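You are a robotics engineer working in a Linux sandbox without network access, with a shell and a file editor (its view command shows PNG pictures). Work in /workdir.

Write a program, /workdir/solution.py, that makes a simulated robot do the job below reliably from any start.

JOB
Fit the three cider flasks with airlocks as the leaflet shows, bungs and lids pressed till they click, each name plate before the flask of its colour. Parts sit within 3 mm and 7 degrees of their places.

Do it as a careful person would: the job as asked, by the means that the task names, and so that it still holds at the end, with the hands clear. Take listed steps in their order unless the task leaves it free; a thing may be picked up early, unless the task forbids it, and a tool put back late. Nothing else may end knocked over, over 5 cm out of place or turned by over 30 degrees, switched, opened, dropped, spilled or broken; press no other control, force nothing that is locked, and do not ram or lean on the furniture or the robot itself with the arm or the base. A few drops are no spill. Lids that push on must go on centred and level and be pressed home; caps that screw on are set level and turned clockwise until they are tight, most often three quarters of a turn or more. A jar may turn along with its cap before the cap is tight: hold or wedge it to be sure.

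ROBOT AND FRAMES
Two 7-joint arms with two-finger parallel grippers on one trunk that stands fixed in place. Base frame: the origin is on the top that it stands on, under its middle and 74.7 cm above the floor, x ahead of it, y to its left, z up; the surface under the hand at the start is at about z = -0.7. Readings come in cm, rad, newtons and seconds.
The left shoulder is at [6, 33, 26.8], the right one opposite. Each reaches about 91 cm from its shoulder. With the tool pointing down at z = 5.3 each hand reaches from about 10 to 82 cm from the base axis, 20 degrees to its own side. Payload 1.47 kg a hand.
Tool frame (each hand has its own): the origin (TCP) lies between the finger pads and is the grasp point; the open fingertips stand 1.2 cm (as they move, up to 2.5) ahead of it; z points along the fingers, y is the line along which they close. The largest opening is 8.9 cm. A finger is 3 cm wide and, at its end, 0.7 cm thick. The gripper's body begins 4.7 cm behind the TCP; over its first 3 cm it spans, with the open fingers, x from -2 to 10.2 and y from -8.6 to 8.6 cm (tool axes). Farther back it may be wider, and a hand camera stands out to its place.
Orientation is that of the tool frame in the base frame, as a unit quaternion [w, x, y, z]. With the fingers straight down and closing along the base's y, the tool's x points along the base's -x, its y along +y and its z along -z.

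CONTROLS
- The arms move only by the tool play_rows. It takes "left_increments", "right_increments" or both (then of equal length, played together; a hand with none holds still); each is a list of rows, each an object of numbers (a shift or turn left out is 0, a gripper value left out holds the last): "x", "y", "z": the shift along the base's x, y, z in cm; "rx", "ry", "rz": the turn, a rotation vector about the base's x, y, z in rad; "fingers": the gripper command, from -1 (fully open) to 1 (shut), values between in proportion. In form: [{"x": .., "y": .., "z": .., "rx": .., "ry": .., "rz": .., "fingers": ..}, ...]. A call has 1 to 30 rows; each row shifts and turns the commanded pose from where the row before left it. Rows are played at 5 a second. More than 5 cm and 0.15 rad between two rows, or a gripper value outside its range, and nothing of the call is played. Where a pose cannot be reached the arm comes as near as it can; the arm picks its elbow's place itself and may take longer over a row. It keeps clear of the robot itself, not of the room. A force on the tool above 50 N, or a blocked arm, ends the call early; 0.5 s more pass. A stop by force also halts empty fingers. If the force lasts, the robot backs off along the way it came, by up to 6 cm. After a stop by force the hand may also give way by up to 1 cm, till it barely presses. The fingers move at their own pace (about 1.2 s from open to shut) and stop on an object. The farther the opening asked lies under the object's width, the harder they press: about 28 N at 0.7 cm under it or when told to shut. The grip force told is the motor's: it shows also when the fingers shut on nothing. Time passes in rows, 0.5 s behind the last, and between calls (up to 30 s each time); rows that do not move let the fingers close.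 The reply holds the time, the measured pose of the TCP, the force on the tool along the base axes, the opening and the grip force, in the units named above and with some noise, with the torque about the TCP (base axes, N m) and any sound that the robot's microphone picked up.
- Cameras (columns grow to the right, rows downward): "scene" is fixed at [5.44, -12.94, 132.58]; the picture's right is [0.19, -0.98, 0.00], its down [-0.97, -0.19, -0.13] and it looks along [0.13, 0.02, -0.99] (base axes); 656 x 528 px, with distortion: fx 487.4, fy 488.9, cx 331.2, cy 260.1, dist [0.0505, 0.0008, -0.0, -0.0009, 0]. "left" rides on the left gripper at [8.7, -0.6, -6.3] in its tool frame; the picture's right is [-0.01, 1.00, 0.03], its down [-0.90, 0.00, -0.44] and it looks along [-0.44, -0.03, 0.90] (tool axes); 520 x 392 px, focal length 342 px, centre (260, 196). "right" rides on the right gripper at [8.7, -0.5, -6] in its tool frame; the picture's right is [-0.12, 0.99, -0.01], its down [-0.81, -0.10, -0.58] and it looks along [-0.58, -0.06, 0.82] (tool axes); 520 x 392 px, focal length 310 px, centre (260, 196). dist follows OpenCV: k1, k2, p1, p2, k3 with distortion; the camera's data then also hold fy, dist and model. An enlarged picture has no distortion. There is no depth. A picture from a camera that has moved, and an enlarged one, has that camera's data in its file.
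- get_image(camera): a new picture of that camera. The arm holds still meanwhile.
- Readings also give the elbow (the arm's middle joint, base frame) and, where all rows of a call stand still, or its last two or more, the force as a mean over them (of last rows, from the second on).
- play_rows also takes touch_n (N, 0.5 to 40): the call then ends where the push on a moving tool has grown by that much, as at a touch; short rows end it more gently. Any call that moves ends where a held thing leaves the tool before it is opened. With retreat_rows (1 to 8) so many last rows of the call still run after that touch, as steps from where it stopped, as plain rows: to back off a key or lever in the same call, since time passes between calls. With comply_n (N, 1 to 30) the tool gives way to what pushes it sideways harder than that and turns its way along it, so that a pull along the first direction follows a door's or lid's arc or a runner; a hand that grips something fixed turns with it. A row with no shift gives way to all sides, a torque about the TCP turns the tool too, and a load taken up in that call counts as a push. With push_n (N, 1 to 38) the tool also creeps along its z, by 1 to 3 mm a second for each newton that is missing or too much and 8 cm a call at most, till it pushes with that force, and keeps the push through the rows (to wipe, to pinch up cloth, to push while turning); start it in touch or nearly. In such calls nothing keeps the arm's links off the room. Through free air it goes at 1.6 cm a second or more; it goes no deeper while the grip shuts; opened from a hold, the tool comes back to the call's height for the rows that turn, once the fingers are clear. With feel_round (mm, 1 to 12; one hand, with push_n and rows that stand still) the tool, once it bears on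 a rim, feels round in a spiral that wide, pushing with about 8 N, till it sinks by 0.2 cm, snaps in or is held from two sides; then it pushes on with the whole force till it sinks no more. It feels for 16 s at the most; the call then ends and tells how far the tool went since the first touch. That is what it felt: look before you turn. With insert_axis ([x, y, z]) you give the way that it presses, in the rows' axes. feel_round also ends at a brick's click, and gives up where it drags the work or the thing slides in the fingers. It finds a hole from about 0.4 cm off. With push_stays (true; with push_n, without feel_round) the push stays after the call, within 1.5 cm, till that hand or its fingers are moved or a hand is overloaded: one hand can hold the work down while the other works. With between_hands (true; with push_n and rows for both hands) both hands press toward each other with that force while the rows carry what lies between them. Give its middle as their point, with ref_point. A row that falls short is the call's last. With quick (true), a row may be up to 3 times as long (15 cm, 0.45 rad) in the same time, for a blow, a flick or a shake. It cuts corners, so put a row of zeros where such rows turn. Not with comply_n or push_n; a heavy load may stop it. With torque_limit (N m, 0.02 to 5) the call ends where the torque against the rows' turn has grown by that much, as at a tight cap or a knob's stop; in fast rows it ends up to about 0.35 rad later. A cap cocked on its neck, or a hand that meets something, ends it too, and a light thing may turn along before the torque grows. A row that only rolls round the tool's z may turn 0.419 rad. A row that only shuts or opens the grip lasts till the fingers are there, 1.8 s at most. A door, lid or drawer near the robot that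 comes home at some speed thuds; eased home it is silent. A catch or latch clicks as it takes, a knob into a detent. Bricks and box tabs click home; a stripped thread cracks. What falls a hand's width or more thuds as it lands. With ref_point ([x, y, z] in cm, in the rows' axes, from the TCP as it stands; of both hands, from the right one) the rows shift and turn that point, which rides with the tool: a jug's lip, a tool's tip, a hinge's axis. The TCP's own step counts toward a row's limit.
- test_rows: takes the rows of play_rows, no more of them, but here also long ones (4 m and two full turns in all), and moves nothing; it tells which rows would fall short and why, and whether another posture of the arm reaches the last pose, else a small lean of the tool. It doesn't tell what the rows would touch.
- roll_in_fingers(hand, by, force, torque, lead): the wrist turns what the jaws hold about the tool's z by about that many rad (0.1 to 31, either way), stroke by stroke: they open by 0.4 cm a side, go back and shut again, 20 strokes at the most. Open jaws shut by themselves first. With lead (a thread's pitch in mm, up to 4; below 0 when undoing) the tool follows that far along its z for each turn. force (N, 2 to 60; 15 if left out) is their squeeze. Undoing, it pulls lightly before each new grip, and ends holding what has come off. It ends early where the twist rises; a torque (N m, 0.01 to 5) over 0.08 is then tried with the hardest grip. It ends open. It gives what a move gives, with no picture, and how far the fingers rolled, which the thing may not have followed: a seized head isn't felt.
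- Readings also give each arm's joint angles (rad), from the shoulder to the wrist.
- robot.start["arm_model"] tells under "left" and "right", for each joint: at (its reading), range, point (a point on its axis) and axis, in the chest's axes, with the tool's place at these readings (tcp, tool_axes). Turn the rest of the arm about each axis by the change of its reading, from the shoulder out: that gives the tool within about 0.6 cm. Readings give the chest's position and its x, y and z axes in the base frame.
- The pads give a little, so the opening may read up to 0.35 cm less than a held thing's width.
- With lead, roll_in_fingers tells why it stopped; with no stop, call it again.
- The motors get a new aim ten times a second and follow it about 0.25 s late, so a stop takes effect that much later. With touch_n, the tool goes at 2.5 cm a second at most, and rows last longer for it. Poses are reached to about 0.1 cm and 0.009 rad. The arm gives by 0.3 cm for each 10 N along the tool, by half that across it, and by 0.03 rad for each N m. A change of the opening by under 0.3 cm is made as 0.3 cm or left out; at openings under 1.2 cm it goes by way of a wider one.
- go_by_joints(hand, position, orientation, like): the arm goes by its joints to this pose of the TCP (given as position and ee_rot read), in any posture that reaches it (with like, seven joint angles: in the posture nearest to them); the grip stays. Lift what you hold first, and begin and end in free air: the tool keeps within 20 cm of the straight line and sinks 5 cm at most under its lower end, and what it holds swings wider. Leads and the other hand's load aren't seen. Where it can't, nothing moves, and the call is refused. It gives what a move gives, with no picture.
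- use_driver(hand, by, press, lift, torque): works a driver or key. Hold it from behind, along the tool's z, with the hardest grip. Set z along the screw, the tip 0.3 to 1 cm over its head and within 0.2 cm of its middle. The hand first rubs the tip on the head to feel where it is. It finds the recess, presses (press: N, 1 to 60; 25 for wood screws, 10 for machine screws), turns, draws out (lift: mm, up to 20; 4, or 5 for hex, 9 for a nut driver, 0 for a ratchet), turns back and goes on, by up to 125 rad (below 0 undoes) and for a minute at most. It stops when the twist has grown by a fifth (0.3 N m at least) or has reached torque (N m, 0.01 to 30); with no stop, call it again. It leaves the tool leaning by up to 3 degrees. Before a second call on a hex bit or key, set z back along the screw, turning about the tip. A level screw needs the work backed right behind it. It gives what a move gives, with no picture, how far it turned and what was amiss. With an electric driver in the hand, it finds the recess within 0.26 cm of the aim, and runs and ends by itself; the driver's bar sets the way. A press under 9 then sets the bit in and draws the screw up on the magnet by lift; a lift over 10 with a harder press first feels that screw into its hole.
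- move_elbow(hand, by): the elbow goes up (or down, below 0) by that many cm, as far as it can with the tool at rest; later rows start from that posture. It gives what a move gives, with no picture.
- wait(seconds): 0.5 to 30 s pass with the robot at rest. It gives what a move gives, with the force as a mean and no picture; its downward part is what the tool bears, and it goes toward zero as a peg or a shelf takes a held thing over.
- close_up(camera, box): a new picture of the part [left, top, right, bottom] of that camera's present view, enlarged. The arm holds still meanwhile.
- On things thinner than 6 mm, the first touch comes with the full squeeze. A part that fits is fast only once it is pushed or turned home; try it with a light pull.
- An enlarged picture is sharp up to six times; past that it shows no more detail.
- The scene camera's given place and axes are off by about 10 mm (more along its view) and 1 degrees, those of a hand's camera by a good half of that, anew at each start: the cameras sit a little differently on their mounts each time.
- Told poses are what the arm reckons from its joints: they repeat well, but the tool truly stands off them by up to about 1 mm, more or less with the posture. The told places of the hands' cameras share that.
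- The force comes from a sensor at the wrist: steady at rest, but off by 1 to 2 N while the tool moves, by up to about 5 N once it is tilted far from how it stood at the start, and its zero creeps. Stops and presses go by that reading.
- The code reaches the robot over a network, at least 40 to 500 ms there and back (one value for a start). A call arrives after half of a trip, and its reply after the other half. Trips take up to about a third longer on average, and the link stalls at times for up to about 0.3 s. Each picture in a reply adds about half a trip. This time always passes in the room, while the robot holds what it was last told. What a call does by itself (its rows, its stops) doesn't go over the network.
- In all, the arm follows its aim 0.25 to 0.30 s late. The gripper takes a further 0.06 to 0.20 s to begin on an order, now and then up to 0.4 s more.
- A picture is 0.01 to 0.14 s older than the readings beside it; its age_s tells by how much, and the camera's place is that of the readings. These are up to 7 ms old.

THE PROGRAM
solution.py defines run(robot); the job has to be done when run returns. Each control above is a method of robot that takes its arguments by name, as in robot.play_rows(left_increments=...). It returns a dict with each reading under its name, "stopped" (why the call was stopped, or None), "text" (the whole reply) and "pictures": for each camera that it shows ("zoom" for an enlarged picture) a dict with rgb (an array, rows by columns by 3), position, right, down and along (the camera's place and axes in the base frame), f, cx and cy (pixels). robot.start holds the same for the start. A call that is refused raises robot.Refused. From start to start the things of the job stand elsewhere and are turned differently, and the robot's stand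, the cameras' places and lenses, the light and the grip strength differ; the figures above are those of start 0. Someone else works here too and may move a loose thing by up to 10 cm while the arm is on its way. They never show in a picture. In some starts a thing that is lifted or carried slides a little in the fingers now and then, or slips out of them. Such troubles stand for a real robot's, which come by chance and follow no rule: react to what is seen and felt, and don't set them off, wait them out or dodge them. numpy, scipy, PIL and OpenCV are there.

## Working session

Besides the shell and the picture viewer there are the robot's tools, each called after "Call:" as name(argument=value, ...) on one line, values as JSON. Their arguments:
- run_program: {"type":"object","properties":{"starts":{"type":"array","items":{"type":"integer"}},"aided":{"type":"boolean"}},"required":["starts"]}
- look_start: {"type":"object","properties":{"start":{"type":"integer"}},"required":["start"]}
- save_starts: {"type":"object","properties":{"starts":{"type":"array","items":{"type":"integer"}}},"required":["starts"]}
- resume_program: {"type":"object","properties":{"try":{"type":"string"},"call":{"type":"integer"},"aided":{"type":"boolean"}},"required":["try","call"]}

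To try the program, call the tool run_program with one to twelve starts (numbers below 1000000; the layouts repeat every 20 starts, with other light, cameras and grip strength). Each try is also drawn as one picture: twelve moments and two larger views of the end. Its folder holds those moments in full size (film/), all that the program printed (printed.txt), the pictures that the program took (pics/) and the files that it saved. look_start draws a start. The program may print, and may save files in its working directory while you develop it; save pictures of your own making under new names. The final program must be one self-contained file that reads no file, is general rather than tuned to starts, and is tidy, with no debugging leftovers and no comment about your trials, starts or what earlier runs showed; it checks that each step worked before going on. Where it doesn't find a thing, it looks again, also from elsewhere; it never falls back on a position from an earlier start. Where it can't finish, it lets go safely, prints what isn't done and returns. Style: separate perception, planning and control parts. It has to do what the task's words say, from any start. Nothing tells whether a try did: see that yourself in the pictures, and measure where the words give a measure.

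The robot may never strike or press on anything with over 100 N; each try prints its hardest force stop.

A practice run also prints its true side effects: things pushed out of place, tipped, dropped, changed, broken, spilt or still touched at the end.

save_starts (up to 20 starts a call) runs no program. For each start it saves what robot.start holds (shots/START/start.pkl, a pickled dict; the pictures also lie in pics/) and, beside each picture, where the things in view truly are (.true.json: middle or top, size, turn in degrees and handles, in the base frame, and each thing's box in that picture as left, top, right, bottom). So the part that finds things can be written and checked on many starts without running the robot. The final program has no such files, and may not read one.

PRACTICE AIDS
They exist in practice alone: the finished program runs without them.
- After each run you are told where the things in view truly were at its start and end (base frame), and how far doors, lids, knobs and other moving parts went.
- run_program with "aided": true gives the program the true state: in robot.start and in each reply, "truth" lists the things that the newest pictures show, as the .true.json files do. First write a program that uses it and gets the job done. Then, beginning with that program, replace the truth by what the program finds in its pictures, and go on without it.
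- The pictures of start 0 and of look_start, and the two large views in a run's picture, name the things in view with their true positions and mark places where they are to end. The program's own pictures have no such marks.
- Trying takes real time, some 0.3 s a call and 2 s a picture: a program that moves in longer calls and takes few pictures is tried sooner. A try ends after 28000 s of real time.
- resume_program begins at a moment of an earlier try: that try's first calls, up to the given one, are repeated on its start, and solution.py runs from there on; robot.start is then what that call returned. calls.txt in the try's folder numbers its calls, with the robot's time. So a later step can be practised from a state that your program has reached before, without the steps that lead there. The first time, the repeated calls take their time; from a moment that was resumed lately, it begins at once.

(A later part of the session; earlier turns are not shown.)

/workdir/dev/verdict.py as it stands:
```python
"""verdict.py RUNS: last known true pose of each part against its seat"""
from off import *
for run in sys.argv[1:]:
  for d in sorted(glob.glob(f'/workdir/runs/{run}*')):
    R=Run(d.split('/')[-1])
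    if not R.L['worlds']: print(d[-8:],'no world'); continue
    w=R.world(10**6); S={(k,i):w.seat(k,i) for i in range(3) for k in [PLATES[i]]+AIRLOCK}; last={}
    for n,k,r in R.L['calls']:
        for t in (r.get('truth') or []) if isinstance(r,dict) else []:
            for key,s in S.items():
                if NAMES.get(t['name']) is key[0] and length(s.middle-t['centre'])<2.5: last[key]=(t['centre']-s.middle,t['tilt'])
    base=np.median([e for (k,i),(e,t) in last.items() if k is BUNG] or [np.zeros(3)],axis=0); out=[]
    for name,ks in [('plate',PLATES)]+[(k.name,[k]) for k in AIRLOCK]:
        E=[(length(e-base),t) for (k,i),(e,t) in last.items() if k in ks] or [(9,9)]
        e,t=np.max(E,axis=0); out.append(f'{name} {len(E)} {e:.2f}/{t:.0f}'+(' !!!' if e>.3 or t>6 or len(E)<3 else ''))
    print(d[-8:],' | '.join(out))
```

Call:
run_program(starts=[264,266,267,268,269,270,271,272,273,274,275,277], aided=true)

```text
start 264: the program ran to its end; ended at 812 s after 486 calls; force stops 0; side effects: none; picture: runs/064_start264/film.png
truly, at the start (base frame, cm): airlock cup middle [47.2, -5.6, 3.4], turned 6.0 degrees; airlock bell middle [44.7, 19.4, 1.3], turned 87.0 degrees; red name plate middle [34.4, -62.8, 2.4], turned 96.0 degrees; airlock cup middle [47.6, 2.6, 3.4], turned -165.0 degrees; airlock bell middle [27.1, -59.7, 1.3], turned -77.0 degrees; yellow name plate middle [35.5, -70.6, 2.4], turned 98.0 degrees; airlock cup middle [15.3, 3.6, 3.4], turned 36.0 degrees; airlock bell middle [20.5, 13.1, 1.3], turned 114.0 degrees; green name plate middle [36.6, -78.4, 2.4], turned -82.0 degrees; rubber bung middle [48.4, -16.2, 1.0], turned -119.0 degrees; airlock lid middle [46.9, -22.3, 0.7], turned -31.0 degrees;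 rubber bung middle [49.8, -47.7, 1.0], turned 174.0 degrees; airlock lid middle [34.8, 23.7, 0.7], turned -149.0 degrees; rubber bung middle [52.1, -64.2, 1.0], turned -92.0 degrees; airlock lid middle [54.8, -25.3, 0.7], turned 96.0 degrees; airlock rest middle [31.3, 8.3, 0.9], turned -76.0 degrees
truly, at the end (base frame, cm): airlock cup middle [37.0, -40.9, 20.3], turned -36.0 degrees; airlock bell middle [36.4, -28.3, 22.7], turned 44.0 degrees; red name plate middle [25.8, -16.1, 2.3], turned 92.0 degrees; airlock cup middle [35.7, -15.6, 20.3], turned 167.0 degrees; yellow name plate middle [26.4, -28.7, 2.3], turned -87.0 degrees; airlock cup middle [36.4, -28.2, 20.3], turned -37.0 degrees; airlock bell middle [35.8, -15.6, 22.7], turned 74.0 degrees; green name plate middle [27.1, -41.4, 2.3], turned 93.0 degrees; rubber bung middle [36.3, -28.3, 17.5], turned -132.0 degrees; rubber bung middle [35.7, -15.6, 17.5], turned -137.0 degrees; airlock lid middle [36.4, -28.2, 24.3], turned 154.0 degrees; rubber bung middle [37.0, -41.0, 17.5], turned -71.0 degrees; airlock lid middle [37.0, -40.9, 24.3], turned 63.0 degrees
All three flasks are fitted.

start 266: the program ran to its end; ended at 983 s after 588 calls; force stops 0; side effects: none; picture: runs/064_start266/film.png
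truly, at the start (base frame, cm): airlock cup middle [52.0, 15.4, 3.4], turned 28.0 degrees; red name plate middle [39.0, -57.2, 2.4], turned 87.0 degrees; airlock cup middle [18.2, -16.3, 3.4], turned 9.0 degrees; airlock bell middle [23.2, -65.4, 1.4], turned -43.0 degrees; yellow name plate middle [38.6, -64.5, 2.4], turned -93.0 degrees; airlock cup middle [42.9, 3.8, 3.4], turned 71.0 degrees; airlock bell middle [32.5, 26.9, 1.4], turned 178.0 degrees; green name plate middle [38.2, -71.8, 2.4], turned -93.0 degrees; rubber bung middle [52.1, -47.4, 1.1], turned -85.0 degrees; airlock lid middle [47.9, -4.5, 0.9], turned -71.0 degrees; rubber bung middle [49.8, -59.6, 1.1], turned 72.0 degrees; airlock lid middle [57.5, -18.3, 0.9], turned -110.0 degrees; rubber bung middle [36.1, 10.3, 1.1], turned -135.0 degrees; airlock lid middle [58.1, -64.8, 0.9], turned 150.0 degrees; airlock rest middle [29.2, 10.0, 2.3], turned -83.0 degrees; leaflet middle [67.6, 19.9, 13.6], turned -83.0 degrees
truly, at the end (base frame, cm): airlock cup middle [38.0, -24.2, 19.0], turned -9.0 degrees; airlock bell middle [39.5, -35.8, 21.2], turned 141.0 degrees; red name plate middle [27.3, -13.8, 2.3], turned 98.0 degrees; airlock cup middle [39.5, -35.8, 19.0], turned 31.0 degrees; yellow name plate middle [28.9, -25.3, 2.3], turned 97.0 degrees; airlock cup middle [36.5, -12.6, 19.0], turned 53.0 degrees; green name plate middle [30.4, -37.0, 2.3], turned 97.0 degrees; rubber bung middle [36.5, -12.6, 16.3], turned -30.0 degrees; airlock lid middle [38.0, -24.2, 22.6], turned -98.0 degrees; rubber bung middle [39.4, -35.8, 16.3], turned 98.0 degrees; airlock lid middle [36.5, -12.6, 22.6], turned -89.0 degrees; rubber bung middle [38.0, -24.2, 16.3], turned -172.0 degrees;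 airlock lid middle [39.5, -35.8, 22.6], turned 173.0 degrees
Setback: the red name plate has left the fingers.
Setback: the bell has left the fingers.
Setback: the bell does not lie as it was seen.
All three flasks are fitted.

start 267: the program ran to its end; ended at 1022 s after 610 calls; force stops 0; side effects: none; picture: runs/064_start267/film.png
truly, at the start (base frame, cm): airlock cup middle [36.4, 9.9, 2.8], turned 82.0 degrees; airlock bell middle [14.1, 17.3, 0.8], turned 115.0 degrees; red name plate middle [47.6, -50.6, 1.8], turned 87.0 degrees; airlock cup middle [36.0, 15.4, 1.1], turned 71.0 degrees; yellow name plate middle [47.2, -57.8, 1.8], turned 87.0 degrees; airlock cup middle [49.0, -8.2, 2.8], turned 1.0 degrees; airlock bell middle [27.6, -47.7, 0.8], turned 138.0 degrees; green name plate middle [46.9, -65.1, 1.8], turned 87.0 degrees; rubber bung middle [62.2, -17.5, 0.5], turned -67.0 degrees; airlock lid middle [72.4, -36.7, 0.3], turned 100.0 degrees; rubber bung middle [59.1, -6.9, 0.5], turned 36.0 degrees; airlock lid middle [50.4, 3.5, 0.3], turned -79.0 degrees; rubber bung middle [45.8, 18.0, 0.5], turned 69.0 degrees; airlock lid middle [65.0, -50.8, 0.3], turned -72.0 degrees; airlock rest middle [26.0, 18.4, 0.4], turned -103.0 degrees
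truly, at the end (base frame, cm): airlock cup middle [37.6, -9.2, 18.3], turned 63.0 degrees; airlock bell middle [40.0, -20.6, 20.5], turned 57.0 degrees; red name plate middle [28.6, -11.1, 1.7], turned -78.0 degrees; airlock cup middle [39.9, -20.6, 18.3], turned 13.0 degrees; yellow name plate middle [30.9, -22.5, 1.7], turned -79.0 degrees; airlock cup middle [42.2, -32.1, 18.3], turned -33.0 degrees; green name plate middle [33.2, -33.9, 1.7], turned -77.0 degrees; rubber bung middle [42.2, -32.1, 15.7], turned -88.0 degrees; airlock lid middle [37.6, -9.2, 21.9], turned 147.0 degrees; rubber bung middle [37.5, -9.2, 15.7], turned 48.0 degrees; airlock lid middle [39.9, -20.6, 21.9], turned -95.0 degrees; rubber bung middle [39.9, -20.6, 15.7], turned 36.0 degrees; airlock lid middle [42.2, -32.1, 21.9], turned -61.0 degrees
Setback: the red name plate is not home.
Setback: the red name plate sits too far askew in the fingers.
Setback: the red name plate does not lie as it was seen.
Setback: the red name plate does not lie as it was seen.
Setback: the bung has been moved.
All three flasks are fitted.

start 268: the program ran to its end; ended at 1349 s after 704 calls; force stops 0; side effects: none; picture: runs/064_start268/film.png
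truly, at the start (base frame, cm): airlock cup middle [43.0, 35.0, 3.6], turned 62.0 degrees; airlock bell middle [52.1, -3.1, 1.6], turned 22.0 degrees; red name plate middle [41.8, -40.9, 2.6], turned 101.0 degrees; airlock cup middle [11.7, 20.3, 3.6], turned 70.0 degrees; airlock bell middle [23.6, 34.7, 1.6], turned 9.0 degrees; yellow name plate middle [40.4, -33.5, 2.6], turned -79.0 degrees; airlock cup middle [47.9, 25.8, 3.6], turned 85.0 degrees; airlock bell middle [13.7, 11.4, 1.6], turned -69.0 degrees; green name plate middle [38.9, -26.2, 2.6], turned 103.0 degrees; rubber bung middle [54.0, -34.9, 1.3], turned 5.0 degrees; airlock lid middle [46.9, -19.6, 1.0], turned -117.0 degrees; rubber bung middle [26.2, 51.3, 1.3], turned -19.0 degrees; airlock lid middle [51.3, 9.7, 1.0], turned -158.0 degrees; rubber bung middle [42.7, -48.1, 1.3], turned -37.0 degrees; airlock lid middle [40.3, 23.3, 1.0], turned -71.0 degrees; leaflet middle [71.2, 32.6, 12.5], turned -88.0 degrees
truly, at the end (base frame, cm): airlock cup middle [35.0, 0.0, 19.6], turned 18.0 degrees; airlock bell middle [34.3, -11.9, 21.9], turned 34.0 degrees; red name plate middle [26.4, 12.6, 2.5], turned -94.0 degrees; airlock cup middle [34.2, -12.0, 19.6], turned 18.0 degrees; yellow name plate middle [25.6, 0.6, 2.5], turned 86.0 degrees; airlock cup middle [35.8, 12.0, 19.6], turned 67.0 degrees; green name plate middle [24.9, -11.3, 2.5], turned -93.0 degrees; rubber bung middle [35.8, 12.0, 16.9], turned 58.0 degrees; airlock lid middle [34.2, -12.0, 23.4], turned -123.0 degrees; rubber bung middle [35.0, 0.1, 16.9], turned -117.0 degrees; airlock lid middle [35.8, 12.0, 23.4], turned -175.0 degrees; rubber bung middle [34.2, -11.9, 16.9], turned 12.0 degrees; airlock lid middle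 [35.0, 0.0, 23.4], turned -107.0 degrees
Setback: the red name plate has left the fingers.
Setback: the right arm is held up on its way.
Setback: the fingers have no room beside the red name plate.
Setback: the right arm is held up on its way.
Setback: the right arm is held up on its way.
Setback: the bell sits too far askew in the fingers.
Setback: the left hand is held up 0.5 cm from its aim.
All three flasks are fitted.

start 269: the program ran to its end; ended at 867 s after 497 calls; force stops 0; side effects: none; picture: runs/064_start269/film.png
truly, at the start (base frame, cm): airlock cup middle [2.7, 19.4, 4.2], turned 75.0 degrees; airlock bell middle [36.7, 4.2, 1.9], turned -86.0 degrees; red name plate middle [66.5, -58.5, 3.1], turned 127.0 degrees; airlock cup middle [46.2, -5.9, 4.2], turned 26.0 degrees; airlock bell middle [48.7, 0.7, 1.9], turned 41.0 degrees; yellow name plate middle [61.4, -51.8, 3.1], turned 127.0 degrees; airlock cup middle [32.1, 23.9, 4.2], turned 54.0 degrees; airlock bell middle [19.4, 22.9, 1.9], turned 66.0 degrees; green name plate middle [56.3, -45.1, 3.1], turned 127.0 degrees; rubber bung middle [27.1, 9.6, 1.6], turned -145.0 degrees; airlock lid middle [64.3, -35.9, 1.3], turned 155.0 degrees; rubber bung middle [50.9, -14.5, 1.6], turned 64.0 degrees; airlock lid middle [37.5, 14.4, 1.3], turned 126.0 degrees; rubber bung middle [48.4, -48.7, 1.6], turned -155.0 degrees; airlock lid middle [71.6, -34.5, 1.3], turned -99.0 degrees; leaflet middle [50.7, 27.2, 13.5], turned -56.0 degrees
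truly, at the end (base frame, cm): airlock cup middle [40.0, -18.6, 22.1], turned -11.0 degrees; airlock bell middle [32.4, -7.4, 24.7], turned -100.0 degrees; red name plate middle [23.6, -13.6, 3.0], turned 125.0 degrees; airlock cup middle [47.7, -29.7, 22.1], turned 0.0 degrees; yellow name plate middle [31.3, -24.6, 3.0], turned -55.0 degrees; airlock cup middle [32.3, -7.5, 22.1], turned 20.0 degrees; green name plate middle [39.0, -35.8, 3.0], turned -56.0 degrees; rubber bung middle [40.0, -18.6, 19.1], turned -179.0 degrees; airlock lid middle [32.3, -7.5, 26.4], turned -154.0 degrees; rubber bung middle [32.3, -7.5, 19.1], turned 81.0 degrees; airlock lid middle [40.0, -18.6, 26.4], turned 87.0 degrees; rubber bung middle [47.7, -29.7, 19.1], turned -136.0 degrees; airlock lid middle [47.7, -29.7, 26.4], turned -101.0 degrees
All three flasks are fitted.

start 270: the program ran to its end; ended at 1202 s after 658 calls; force stops 0; side effects: none; picture: runs/064_start270/film.png
truly, at the start (base frame, cm): airlock cup middle [88.9, 5.3, 3.2], turned -41.0 degrees; airlock bell middle [57.0, -8.7, 1.3], turned -134.0 degrees; red name plate middle [10.0, 14.4, 2.3], turned 25.0 degrees; airlock cup middle [73.6, -17.3, 3.2], turned 134.0 degrees; airlock bell middle [44.4, 21.8, 1.3], turned -95.0 degrees; yellow name plate middle [16.6, 17.4, 2.3], turned 25.0 degrees; airlock cup middle [41.6, -9.9, 3.2], turned -149.0 degrees; airlock bell middle [74.9, 18.1, 1.3], turned 55.0 degrees; rubber bung middle [22.0, -7.6, 1.0], turned 101.0 degrees; airlock lid middle [10.7, -19.4, 0.7], turned -141.0 degrees; rubber bung middle [31.9, -8.3, 1.0], turned -108.0 degrees; airlock lid middle [51.1, -12.4, 0.7], turned -175.0 degrees; airlock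 lid middle [31.7, -17.5, 0.7], turned -158.0 degrees
truly, at the end (base frame, cm): airlock cup middle [33.7, 1.6, 18.7], turned 174.0 degrees; red name plate middle [45.3, 10.7, 2.2], turned 179.0 degrees; airlock cup middle [45.4, 1.5, 18.7], turned 164.0 degrees; airlock bell middle [22.1, 1.6, 20.9], turned -138.0 degrees; yellow name plate middle [33.7, 10.7, 2.2], turned 0.0 degrees; airlock cup middle [22.0, 1.6, 18.7], turned -135.0 degrees; green name plate middle [22.1, 10.8, 2.2], turned -1.0 degrees; rubber bung middle [45.3, 1.5, 16.1], turned 129.0 degrees; airlock lid middle [22.0, 1.6, 22.3], turned -127.0 degrees; rubber bung middle [33.7, 1.6, 16.1], turned -90.0 degrees; airlock lid middle [33.7, 1.6, 22.3], turned -144.0 degrees; rubber bung middle [22.0, 1.7, 16.1], turned 47.0 degrees; airlock lid middle [45.4, 1.5, 22.3], turned -135.0 degrees
Setback: the yellow name plate has left the fingers.
Setback: the yellow name plate does not lie as it was seen.
Setback: the green name plate has left the fingers.
Setback: the fingers have not closed on the green name plate.
Setback: the green name plate has been moved.
All three flasks are fitted.

start 271: the program ran to its end; ended at 885 s after 497 calls; force stops 0; side effects: none; picture: runs/064_start271/film.png
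truly, at the start (base frame, cm): airlock cup middle [53.2, -15.1, 3.9], turned 123.0 degrees; airlock bell middle [84.6, 1.8, 1.8], turned 74.0 degrees; red name plate middle [16.7, 14.5, 2.9], turned -166.0 degrees; airlock cup middle [60.7, 13.4, 3.9], turned 34.0 degrees; airlock bell middle [75.2, -9.1, 1.8], turned -53.0 degrees; yellow name plate middle [1.3, 10.8, 2.9], turned -166.0 degrees; airlock cup middle [46.3, 9.6, 3.9], turned 37.0 degrees; airlock bell middle [78.5, -22.8, 1.8], turned 121.0 degrees; green name plate middle [9.0, 12.7, 2.9], turned 14.0 degrees; rubber bung middle [16.5, -13.9, 1.5], turned 59.0 degrees; airlock lid middle [43.5, -13.4, 1.2], turned -154.0 degrees; rubber bung middle [5.2, -17.6, 1.5], turned 146.0 degrees; airlock lid middle [38.8, -29.9, 1.2], turned -145.0 degrees; rubber bung middle [-15.9, 3.5, 1.5], turned -1.0 degrees; airlock lid middle [32.5, -13.3, 1.2], turned -84.0 degrees; leaflet middle [75.2, -39.5, 14.3], turned 178.0 degrees
truly, at the end (base frame, cm): airlock cup middle [49.4, -3.5, 20.7], turned 5.0 degrees; airlock bell middle [36.7, -3.0, 23.1], turned -78.0 degrees; red name plate middle [49.8, 6.4, 2.8], turned 177.0 degrees; airlock cup middle [36.8, -3.0, 20.7], turned 2.0 degrees; yellow name plate middle [37.2, 7.0, 2.8], turned 178.0 degrees; airlock cup middle [24.1, -2.4, 20.7], turned 11.0 degrees; green name plate middle [24.6, 7.4, 2.8], turned -3.0 degrees; rubber bung middle [36.7, -3.0, 17.9], turned 90.0 degrees; airlock lid middle [36.8, -3.0, 24.7], turned -137.0 degrees; rubber bung middle [49.4, -3.5, 17.9], turned 77.0 degrees; airlock lid middle [49.4, -3.5, 24.7], turned -123.0 degrees; rubber bung middle [24.1, -2.4, 17.9], turned 82.0 degrees; airlock lid middle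 [24.1, -2.4, 24.7], turned -93.0 degrees
Setback: the cup has been moved.
All three flasks are fitted.

start 272: the program ran to its end; ended at 924 s after 569 calls; force stops 0; side effects: none; picture: runs/064_start272/film.png
truly, at the start (base frame, cm): airlock cup middle [41.4, -7.6, 3.3], turned 140.0 degrees; airlock bell middle [25.7, 24.8, 1.3], turned 147.0 degrees; red name plate middle [28.7, -59.4, 2.4], turned 147.0 degrees; airlock cup middle [49.8, -7.6, 3.3], turned 55.0 degrees; airlock bell middle [12.3, 2.2, 1.3], turned 76.0 degrees; yellow name plate middle [22.5, -55.4, 2.4], turned -33.0 degrees; airlock cup middle [32.6, 17.1, 3.3], turned -34.0 degrees; airlock bell middle [46.3, -37.0, 1.3], turned -133.0 degrees; green name plate middle [16.3, -51.4, 2.4], turned -33.0 degrees; rubber bung middle [55.2, -8.4, 1.0], turned -17.0 degrees; airlock lid middle [45.8, 11.1, 0.8], turned 86.0 degrees; rubber bung middle [62.4, -30.6, 1.0], turned 47.0 degrees; airlock lid middle [46.1, -52.9, 0.8], turned 116.0 degrees; rubber bung middle [38.2, 10.5, 1.0], turned -127.0 degrees; airlock lid middle [42.1, -70.8, 0.8], turned 10.0 degrees; leaflet middle [59.6, 20.5, 12.5], turned -79.0 degrees
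truly, at the end (base frame, cm): airlock cup middle [30.8, -13.1, 19.0], turned 123.0 degrees; red name plate middle [21.8, -15.1, 2.3], turned 102.0 degrees; airlock cup middle [35.9, -36.3, 19.0], turned 22.0 degrees; airlock bell middle [30.8, -13.2, 21.3], turned 27.0 degrees; yellow name plate middle [24.2, -26.7, 2.3], turned 103.0 degrees; airlock cup middle [33.3, -24.7, 19.0], turned -82.0 degrees; green name plate middle [26.8, -38.2, 2.3], turned -78.0 degrees; rubber bung middle [30.8, -13.1, 16.4], turned -36.0 degrees; airlock lid middle [33.3, -24.7, 22.8], turned 53.0 degrees; rubber bung middle [35.9, -36.3, 16.4], turned 42.0 degrees; airlock lid middle [30.8, -13.1, 22.8], turned -168.0 degrees; rubber bung middle [33.3, -24.7, 16.4], turned -164.0 degrees; airlock lid middle [35.9, -36.3, 22.8], turned 58.0 degrees
Setback: the red name plate is not home.
All three flasks are fitted.

start 273: the program ran to its end; ended at 782 s after 502 calls; force stops 0; side effects: none; picture: runs/064_start273/film.png
truly, at the start (base frame, cm): airlock cup middle [36.1, 51.3, 3.8], turned 108.0 degrees; red name plate middle [33.9, -17.9, 2.7], turned 96.0 degrees; airlock cup middle [51.7, 58.1, 3.8], turned 65.0 degrees; airlock bell middle [17.7, 68.7, 1.6], turned 80.0 degrees; airlock cup middle [47.7, 68.8, 3.8], turned -50.0 degrees; airlock bell middle [49.2, 26.3, 1.6], turned -25.0 degrees; green name plate middle [33.1, -9.8, 2.7], turned -84.0 degrees; rubber bung middle [49.8, 8.4, 1.3], turned -134.0 degrees; airlock lid middle [40.2, 59.0, 1.0], turned -90.0 degrees; rubber bung middle [47.6, -9.1, 1.3], turned -79.0 degrees; airlock lid middle [46.9, -23.3, 1.0], turned 109.0 degrees; rubber bung middle [41.0, 66.8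, 1.3], turned 124.0 degrees; airlock lid middle [58.4, 42.6, 1.0], turned 172.0 degrees; airlock rest middle [27.8, 57.8, 1.2], turned -93.0 degrees; slotted block middle [33.9, -17.9, 0.5], turned -84.0 degrees; leaflet middle [64.8, 70.6, 12.2], turned -86.0 degrees
truly, at the end (base frame, cm): airlock cup middle [35.0, 10.2, 21.3], turned 37.0 degrees; airlock bell middle [35.0, 10.1, 23.8], turned -145.0 degrees; red name plate middle [22.8, 35.6, 2.6], turned 94.0 degrees; airlock cup middle [33.1, 36.4, 21.3], turned 39.0 degrees; yellow name plate middle [23.7, 22.6, 2.6], turned 94.0 degrees; airlock cup middle [34.1, 23.3, 21.3], turned -106.0 degrees; green name plate middle [24.7, 9.5, 2.6], turned -86.0 degrees; rubber bung middle [33.1, 36.4, 18.3], turned -98.0 degrees; airlock lid middle [34.1, 23.3, 25.4], turned -147.0 degrees; rubber bung middle [35.0, 10.2, 18.3], turned -73.0 degrees; airlock lid middle [35.0, 10.2, 25.4], turned 129.0 degrees; rubber bung middle [34.1, 23.3, 18.3], turned 66.0 degrees; airlock lid middle [33.1, 36.4, 25.4], turned 155.0 degrees
All three flasks are fitted.

start 274: the program ran to its end; ended at 946 s after 471 calls; force stops 0; side effects: none; picture: runs/064_start274/film.png
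truly, at the start (base frame, cm): 
truly, at the end (base frame, cm): airlock cup middle [41.4, -38.8, 20.1], turned -125.0 degrees; red name plate middle [28.1, -15.2, 2.3], turned -82.0 degrees; airlock cup middle [39.6, -26.3, 20.1], turned -35.0 degrees; yellow name plate middle [29.8, -27.7, 2.3], turned 98.0 degrees; airlock cup middle [37.9, -13.9, 20.1], turned -83.0 degrees; airlock bell middle [37.9, -13.9, 22.5], turned 67.0 degrees; green name plate middle [31.6, -40.2, 2.3], turned -82.0 degrees; rubber bung middle [41.3, -38.8, 17.3], turned 36.0 degrees; airlock lid middle [39.6, -26.3, 24.1], turned -97.0 degrees; rubber bung middle [37.8, -13.9, 17.3], turned 47.0 degrees; airlock lid middle [37.9, -13.9, 24.1], turned -149.0 degrees; rubber bung middle [39.6, -26.3, 17.3], turned -152.0 degrees; airlock lid middle [41.4, -38.8, 24.1], turned 177.0 degrees
Setback: the bung has been moved.
All three flasks are fitted.

start 275: the program ran to its end; ended at 898 s after 511 calls; force stops 0; side effects: none; picture: runs/064_start275/film.png
truly, at the start (base frame, cm): airlock cup middle [19.2, -10.1, 3.8], turned 145.0 degrees; airlock bell middle [36.0, 8.8, 1.6], turned -92.0 degrees; red name plate middle [17.1, -46.1, 2.8], turned 120.0 degrees; airlock cup middle [35.6, 19.7, 3.8], turned -5.0 degrees; airlock bell middle [52.5, -8.9, 1.6], turned 129.0 degrees; yellow name plate middle [21.2, -53.2, 2.8], turned -58.0 degrees; airlock cup middle [14.5, 5.8, 3.8], turned -65.0 degrees; airlock bell middle [40.6, -55.6, 1.6], turned -156.0 degrees; green name plate middle [25.3, -60.2, 2.8], turned -60.0 degrees; rubber bung middle [44.3, 5.5, 1.3], turned -124.0 degrees; airlock lid middle [43.4, -3.1, 1.0], turned -157.0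 degrees; rubber bung middle [44.8, -16.1, 1.3], turned 110.0 degrees; airlock lid middle [33.9, -76.3, 1.0], turned -97.0 degrees; rubber bung middle [60.0, -36.2, 1.3], turned -74.0 degrees; airlock lid middle [49.2, -27.3, 1.0], turned 152.0 degrees; leaflet middle [64.4, 15.6, 13.4], turned -82.0 degrees
truly, at the end (base frame, cm): airlock cup middle [36.8, -39.7, 21.2], turned 77.0 degrees; airlock bell middle [35.4, -27.0, 23.7], turned -128.0 degrees; red name plate middle [23.5, -15.0, 2.7], turned 96.0 degrees; airlock cup middle [35.3, -26.7, 21.2], turned -61.0 degrees; yellow name plate middle [25.0, -27.9, 2.7], turned 97.0 degrees; airlock cup middle [33.7, -13.7, 21.2], turned -103.0 degrees; green name plate middle [26.6, -41.0, 2.7], turned -83.0 degrees; rubber bung middle [35.2, -26.7, 18.3], turned -147.0 degrees; airlock lid middle [35.3, -26.7, 25.4], turned 150.0 degrees; rubber bung middle [33.7, -13.7, 18.3], turned 104.0 degrees; airlock lid middle [36.8, -39.7, 25.4], turned -51.0 degrees; rubber bung middle [36.8, -39.7, 18.3], turned -82.0 degrees; airlock lid middle [33.7, -13.7, 25.4], turned -174.0 degrees
Setback: the lid has left the fingers.
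All three flasks are fitted.

start 277: the program ran to its end; ended at 934 s after 496 calls; force stops 0; side effects: none; picture: runs/064_start277/film.png
truly, at the start (base frame, cm): airlock cup middle [9.9, -9.5, 2.9], turned -121.0 degrees; airlock bell middle [61.8, -26.9, 0.9], turned 48.0 degrees; red name plate middle [33.8, -59.5, 1.9], turned -86.0 degrees; airlock cup middle [11.9, 13.2, 2.9], turned 89.0 degrees; airlock bell middle [16.3, 6.8, 0.9], turned 24.0 degrees; yellow name plate middle [34.1, -67.1, 1.9], turned -88.0 degrees; airlock cup middle [17.5, -23.7, 2.9], turned 122.0 degrees; airlock bell middle [49.9, -26.9, 0.9], turned 129.0 degrees; green name plate middle [33.5, -51.9, 1.9], turned 92.0 degrees; rubber bung middle [40.4, 7.0, 0.6], turned 19.0 degrees; airlock lid middle [45.2, -3.2, 0.3], turned 54.0 degrees; rubber bung middle [49.9, -48.8, 0.6], turned -123.0 degrees; rubber bung middle [46.4, 17.1, 0.6], turned 149.0 degrees; airlock lid middle [62.1, -36.5, 0.3], turned 127.0 degrees; airlock rest middle [27.0, 12.6, 1.8], turned -83.0 degrees; slotted block middle [33.8, -59.5, -0.1], turned -88.0 degrees
truly, at the end (base frame, cm): airlock cup middle [32.5, -7.5, 19.2], turned -91.0 degrees; red name plate middle [23.0, -9.1, 1.8], turned -80.0 degrees; airlock cup middle [34.6, -19.6, 19.2], turned 39.0 degrees; airlock bell middle [34.7, -19.6, 21.5], turned -24.0 degrees; yellow name plate middle [25.1, -21.1, 1.8], turned 99.0 degrees; airlock cup middle [36.6, -31.6, 19.2], turned 132.0 degrees; airlock bell middle [32.6, -7.4, 21.5], turned 167.0 degrees; green name plate middle [27.1, -33.3, 1.8], turned 100.0 degrees; rubber bung middle [32.5, -7.5, 16.4], turned 9.0 degrees; airlock lid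 middle [34.6, -19.6, 23.0], turned 40.0 degrees; rubber bung middle [36.6, -31.6, 16.4], turned -98.0 degrees; airlock lid middle [36.6, -31.6, 23.0], turned -39.0 degrees; rubber bung middle [34.5, -19.6, 16.4], turned 115.0 degrees; airlock lid middle [32.5, -7.5, 23.0], turned -176.0 degrees
All three flasks are fitted.
```

```bash
cd /workdir/dev; python verdict.py 064; cp -r ../src ../tmp/src_064
```

```text
start264 plate 3 0.11/0 | bung 3 0.11/0 | cup 3 0.13/0 | bell 3 0.19/0 | lid 3 0.13/0
start266 plate 3 0.09/0 | bung 3 0.05/0 | cup 3 0.10/0 | bell 3 0.16/0 | lid 3 0.06/0
start267 plate 3 0.10/0 | bung 3 0.08/0 | cup 3 0.08/0 | bell 3 0.13/0 | lid 3 0.12/0
start268 plate 3 0.08/0 | bung 3 0.04/0 | cup 3 0.11/0 | bell 3 0.14/0 | lid 3 0.11/0
start269 plate 3 0.12/0 | bung 3 0.05/0 | cup 3 0.06/0 | bell 3 0.15/0 | lid 3 0.06/0
start270 plate 3 0.11/0 | bung 3 0.11/0 | cup 3 0.14/0 | bell 3 0.21/0 | lid 3 0.16/0
start271 plate 3 0.10/0 | bung 3 0.12/0 | cup 3 0.13/0 | bell 3 0.13/0 | lid 3 0.12/0
start272 plate 3 0.11/0 | bung 3 0.12/0 | cup 3 0.12/0 | bell 3 0.21/0 | lid 3 0.12/0
start273 plate 3 0.15/0 | bung 3 0.09/0 | cup 3 0.12/0 | bell 3 0.21/0 | lid 3 0.11/0
start274 plate 3 0.16/0 | bung 3 0.11/0 | cup 3 0.15/0 | bell 3 0.15/0 | lid 3 0.15/0
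start275 plate 3 0.13/0 | bung 3 0.07/0 | cup 3 0.07/0 | bell 3 0.34/0 !!! | lid 3 0.09/0
start277 plate 3 0.10/0 | bung 3 0.08/0 | cup 3 0.10/0 | bell 3 0.21/0 | lid 3 0.08/0
```

```bash
cd /workdir/dev; cat verdict.py; cat liddrop.py; python liddrop.py 064
```

```text
"""verdict.py RUNS: last known true pose of each part against its seat"""
from off import *
for run in sys.argv[1:]:
  for d in sorted(glob.glob(f'/workdir/runs/{run}*')):
    R=Run(d.split('/')[-1])
    if not R.L['worlds']: print(d[-8:],'no world'); continue
    w=R.world(10**6); S={(k,i):w.seat(k,i) for i in range(3) for k in [PLATES[i]]+AIRLOCK}; last={}
    for n,k,r in R.L['calls']:
        for t in (r.get('truth') or []) if isinstance(r,dict) else []:
            for key,s in S.items():
                if NAMES.get(t['name']) is key[0] and length(s.middle-t['centre'])<2.5: last[key]=(t['centre']-s.middle,t['tilt'])
    base=np.median([e for (k,i),(e,t) in last.items() if k is BUNG] or [np.zeros(3)],axis=0); out=[]
    for name,ks in [('plate',PLATES)]+[(k.name,[k]) for k in AIRLOCK]:
        E=[(length(e-base),t) for (k,i),(e,t) in last.items() if k in ks] or [(9,9)]
        e,t=np.max(E,axis=0); out.append(f'{name} {len(E)} {e:.2f}/{t:.0f}'+(' !!!' if e>.3 or t>6 or len(E)<3 else ''))
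    print(d[-8:],' | '.join(out))
"""true shift of the bell when a lid is let go and pressed, in the tool's level axes"""
from off import *
np.set_printoptions(formatter={'float':lambda x:'%+.2f'%x})
for run in sys.argv[1:]:
  for d in sorted(glob.glob(f'/workdir/runs/{run}*')):
    try: L=pickle.load(open(d+'/log.pkl','rb'))
    except Exception: continue
    C=L['calls']
    for i,(n,k,r) in enumerate(C):
        if n!='play_rows' or not isinstance(r,dict) or not isinstance(C[i-1][2],dict): continue
        h='left' if 'left_increments' in k else 'right'
        if 'fingers' not in k[h+'_increments'][0]: continue
        p=np.array(r[h+'_position'])
        def tr(j): return {t['name'].split()[-1]:t for t in C[j][2].get('truth') or [] if length((t['centre']-p)[:2])<3 and t['centre'][2]>12}
        a,b=tr(i-1),tr(i)
        if 'lid' not in a or 'cup' not in a or C[i-1][2][h+'_gripper_force']<5: continue
        w,x,y,z=r[h+'_ee_rot']; M=Rotation.from_quat([x,y,z,w]).as_matrix(); yy=unit(M[:,1]*(1,1,0)); xx=np.cross(yy,-Z); A=np.array([xx,yy,Z]).T
        j0=max(j for j in range(i) if C[j][0]=='get_image')+1
        rel=np.mean([np.subtract(tr(j)['lid']['centre'],C[j][2][h+'_position']) for j in range(j0,i)],0)
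        S=lambda u,v:(np.subtract(u['centre'],v['centre'])@A)[:2]
        e=tr(min(i+5,len(C)-1)); s=L['worlds'][max(L['worlds'])]['rack'][2]
        print(d[-3:],i+1,h[0],'s%.2f'%s,'t%+3d'%np.degrees(np.arcsin(M[:,2]@xx)),'w%.2f'%(C[i-1][2][h+'_gripper_width']/s),'lid',((rel+C[i-1][2][h+'_position']-a['cup']['centre'])@A)[:2],a['lid']['tilt'],'fall %.1f'%(a['lid']['centre'][2]-b['lid']['centre'][2]),
              *(['bell',S(a['bell'],a['cup']),'shift',S(b['bell'],a['bell']),b['bell']['tilt'],'end',S(e['bell'],e['cup'])] if 'bell' in a and 'bell' in e else []))
264 403 r s1.01 t +0 w4.43 lid [+0.08 +0.11] 0 fall 0.7 bell [+0.10 +0.00] shift [-0.00 +0.10] 0 end [-0.00 +0.10]
264 441 r s1.01 t-14 w4.16 lid [+0.06 +0.06] 0 fall 0.7 bell [+0.12 +0.19] shift [-0.08 -0.05] 0 end [+0.08 +0.05]
264 477 r s1.01 t +0 w4.04 lid [+0.08 +0.00] 0 fall 0.7 bell [+0.19 -0.05] shift [+0.00 +0.00] 0 end [+0.12 +0.07]
266 508 r s0.93 t +0 w4.20 lid [+0.05 -0.00] 0 fall 0.6 bell [+0.01 -0.10] shift [+0.00 +0.00] 0 end [+0.01 -0.10]
266 547 r s0.93 t +0 w4.41 lid [+0.00 -0.06] 0 fall 0.6 bell [+0.14 -0.02] shift [+0.00 +0.00] 0 end [+0.14 -0.02]
266 579 r s0.93 t +0 w4.38 lid [-0.10 -0.00] 0 fall 0.6 bell [+0.00 +0.00] shift [+0.00 +0.00] 0 end [+0.00 +0.00]
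267 529 l s0.93 t +0 w4.18 lid [+0.01 +0.00] 0 fall 0.6 bell [+0.07 -0.08] shift [+0.00 +0.00] 0 end [+0.07 -0.08]
267 566 r s0.93 t +0 w4.12 lid [+0.14 -0.01] 0 fall 0.6 bell [-0.07 +0.08] shift [+0.13 -0.15] 0 end [-0.01 -0.14]
267 601 r s0.93 t +0 w4.38 lid [+0.09 -0.02] 0 fall 0.6 bell [+0.00 +0.00] shift [+0.00 +0.00] 0 end [+0.00 +0.00]
268 617 l s0.96 t +0 w4.10 lid [+0.02 -0.08] 0 fall 0.7 bell [+0.10 -0.01] shift [+0.00 +0.00] 0 end [+0.11 +0.09]
268 653 l s0.96 t +0 w4.34 lid [+0.01 -0.02] 0 fall 0.6 bell [+0.01 +0.10] shift [+0.00 +0.00] 0 end [+0.01 +0.10]
268 694 l s0.96 t +0 w4.16 lid [+0.08 -0.02] 0 fall 0.7 bell [+0.03 +0.09] shift [+0.00 +0.00] 0 end [+0.13 +0.06]
269 422 r s1.08 t +0 w4.38 lid [-0.02 -0.00] 1 fall 0.7 bell [-0.03 +0.09] shift [+0.00 +0.00] 0 end [-0.03 +0.09]
269 453 r s1.08 t +0 w4.38 lid [+0.00 +0.03] 0 fall 0.6 bell [+0.14 +0.01] shift [+0.00 +0.00] 0 end [+0.14 +0.01]
269 488 r s1.08 t +0 w4.08 lid [+0.01 +0.14] 0 fall 0.8 bell [+0.10 +0.01] shift [+0.00 +0.00] 0 end [+0.10 +0.01]
270 573 r s0.93 t +0 w4.40 lid [-0.02 -0.02] 0 fall 0.7 bell [+0.00 +0.00] shift [+0.00 +0.00] 0 end [+0.00 +0.00]
270 609 l s0.93 t +0 w3.88 lid [+0.09 -0.04] 1 fall 0.7 bell [+0.09 -0.05] shift [+0.14 +0.04] 0 end [+0.09 -0.05]
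270 648 l s0.93 t +0 w4.40 lid [+0.04 -0.04] 0 fall 0.7 bell [+0.09 -0.05] shift [+0.00 +0.00] 0 end [+0.09 -0.05]
271 425 r s1.01 t +0 w4.11 lid [-0.03 +0.07] 0 fall 0.7 bell [+0.00 +0.00] shift [+0.05 -0.09] 0 end [-0.05 +0.09]
271 456 r s1.01 t +0 w4.19 lid [+0.02 -0.02] 0 fall 0.6 bell [+0.00 +0.00] shift [+0.00 +0.00] 0 end [+0.00 +0.00]
271 488 r s1.01 t +0 w4.19 lid [+0.02 -0.05] 0 fall 0.6 bell [+0.00 +0.00] shift [+0.00 +0.00] 0 end [+0.00 +0.00]
272 489 r s0.94 t +0 w4.43 lid [-0.01 +0.02] 0 fall 0.7 bell [+0.00 +0.00] shift [+0.00 +0.00] 0 end [+0.00 +0.00]
272 520 r s0.94 t +0 w4.19 lid [+0.05 +0.06] 0 fall 0.6 bell [-0.03 +0.14] shift [+0.00 +0.00] 0 end [-0.08 +0.05]
272 560 r s0.94 t +0 w3.86 lid [+0.08 +0.03] 0 fall 0.7 bell [-0.02 +0.10] shift [+0.00 +0.00] 0 end [-0.02 +0.10]
273 414 l s1.04 t +0 w4.48 lid [+0.06 +0.07] 0 fall 0.7 bell [+0.00 +0.00] shift [+0.00 +0.00] 0 end [-0.06 +0.08]
273 455 l s1.04 t +0 w4.10 lid [-0.06 +0.06] 0 fall 0.7 bell [+0.07 +0.08] shift [-0.08 +0.07] 0 end [+0.13 +0.15]
273 492 l s1.04 t +0 w4.41 lid [-0.00 +0.07] 0 fall 0.7 bell [+0.00 +0.00] shift [+0.09 +0.11] 0 end [+0.10 +0.01]
274 462 r s1.00 t +0 w4.41 lid [-0.01 +0.03] 1 fall 0.6 bell [+0.00 +0.00] shift [+0.00 +0.00] 0 end [+0.00 +0.00]
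275 405 r s1.04 t+14 w4.22 lid [-0.14 +0.02] 0 fall 0.6 bell [-0.19 -0.07] shift [-0.13 +0.06] 0 end [-0.32 -0.02]
275 459 r s1.04 t-15 w4.26 lid [-0.02 -0.01] 0 fall 0.7 bell [+0.00 +0.00] shift [+0.00 +0.00] 0 end [+0.00 +0.00]
275 502 r s1.04 t +0 w4.07 lid [+0.02 +0.09] 1 fall 0.6 bell [+0.01 +0.10] shift [+0.00 +0.00] 0 end [+0.01 +0.10]
277 418 l s0.97 t +0 w4.13 lid [+0.07 -0.06] 0 fall 0.7 bell [+0.04 -0.09] shift [+0.00 +0.00] 0 end [+0.04 -0.09]
277 454 r s0.97 t +0 w4.43 lid [+0.05 +0.01] 0 fall 0.6 bell [+0.08 -0.06] shift [+0.06 +0.08] 0 end [+0.14 +0.02]
277 487 r s0.97 t-14 w4.23 lid [+0.01 -0.02] 0 fall 0.7 bell [+0.12 -0.08] shift [-0.10 -0.02] 0 end [+0.00 +0.00]
```

```bash
cd /workdir/dev; ls ../runs | cut -c1-3 | uniq -c | tail -22 | tr '\n' ' '; echo; python liddrop.py 046 051 054 055 056 057 058 059 060 061 062 064 > ../tmp/ld.txt; wc -l ../tmp/ld.txt; python - <<'EOF'
import re,numpy as np
rows=[]
for l in open('/workdir/tmp/ld.txt'):
    m=re.findall(r'\[([-+.\d]+) ([-+.\d]+)\]',l)
    if len(m)==4: rows.append((l.strip(),np.array(m,float)))
A=np.array([r[1] for r in rows]); print(len(A)); print('mean',A.mean(0).round(3).tolist(),'sd',A.std(0).round(3).tolist())
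for l,a in rows:
    if np.hypot(*a[3])>.22: print(l)
print(np.histogram(np.hypot(*A[:,1].T),[0,.05,.12,.17,.23,.3,1])[0], np.histogram(np.hypot(*A[:,3].T),[0,.05,.12,.17,.23,.3,1])[0])
EOF
```

```text
      4 043       4 044       6 045       4 046      10 047       3 048       1 049       1 050      12 051       1 052       1 053      12 054       1 055       1 056       1 057       1 058       1 059       1 060      12 061      12 062       1 063      12 064 
178 ../tmp/ld.txt
177
mean [[0.016, -0.0], [0.014, 0.0], [0.009, 0.004], [0.022, 0.011]] sd [[0.059, 0.048], [0.072, 0.063], [0.068, 0.043], [0.094, 0.083]]
212 745 r s0.94 t +0 w4.24 lid [+0.08 +0.01] 0 fall 0.7 bell [+0.08 +0.12] shift [+0.10 +0.02] 0 end [+0.17 +0.14]
215 433 r s1.05 t+14 w4.13 lid [+0.13 -0.14] 0 fall 0.7 bell [+0.13 -0.06] shift [+0.17 -0.15] 0 end [+0.30 -0.21]
221 484 l s0.92 t +0 w4.24 lid [+0.02 +0.01] 0 fall 0.6 bell [+0.00 +0.00] shift [+0.27 +0.08] 5 end [+0.41 +0.12]
235 501 r s1.04 t+14 w4.22 lid [-0.02 +0.02] 0 fall 0.6 bell [+0.00 +0.00] shift [+0.14 +0.02] 0 end [+0.22 -0.04]
242 435 l s0.98 t+14 w4.21 lid [+0.09 -0.03] 0 fall 0.8 bell [-0.04 -0.09] shift [+0.22 +0.00] 0 end [+0.27 -0.13]
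243 423 l s0.96 t+14 w4.26 lid [+0.03 -0.03] 0 fall 0.6 bell [+0.00 +0.00] shift [+0.10 +0.02] 0 end [+0.18 +0.13]
247 780 r s0.93 t +0 w4.43 lid [+0.10 +0.00] 0 fall 0.5 bell [-0.01 -0.10] shift [+0.10 -0.01] 0 end [+0.09 -0.21]
255 549 r s1.04 t +0 w4.08 lid [+0.08 -0.01] 0 fall 0.6 bell [+0.05 -0.13] shift [+0.09 -0.04] 0 end [+0.15 -0.17]
253 470 l s1.05 t +0 w4.41 lid [-0.06 +0.03] 0 fall 0.5 bell [+0.00 +0.00] shift [+0.00 +0.00] 0 end [+0.14 -0.18]
258 453 l s0.96 t +0 w4.40 lid [-0.13 +0.02] 0 fall 0.6 bell [+0.00 +0.00] shift [-0.21 +0.24] 0 end [-0.21 +0.24]
261 608 l s0.91 t +0 w4.37 lid [+0.18 +0.11] 0 fall 0.8 bell [+0.09 +0.05] shift [-0.26 -0.15] 0 end [-0.12 -0.19]
262 505 r s0.98 t +0 w4.33 lid [+0.08 +0.00] 0 fall 0.5 bell [+0.13 -0.06] shift [+0.28 +0.10] 1 end [+0.41 +0.03]
263 482 r s0.96 t +0 w3.96 lid [-0.02 -0.08] 1 fall 0.0 bell [+0.14 +0.17] shift [-0.04 +0.09] 0 end [+0.06 +0.36]
275 405 r s1.04 t+14 w4.22 lid [-0.14 +0.02] 0 fall 0.6 bell [-0.19 -0.07] shift [-0.13 +0.06] 0 end [-0.32 -0.02]
[63 79 29  6  0  0] [49 81 26 14  1  6]
```

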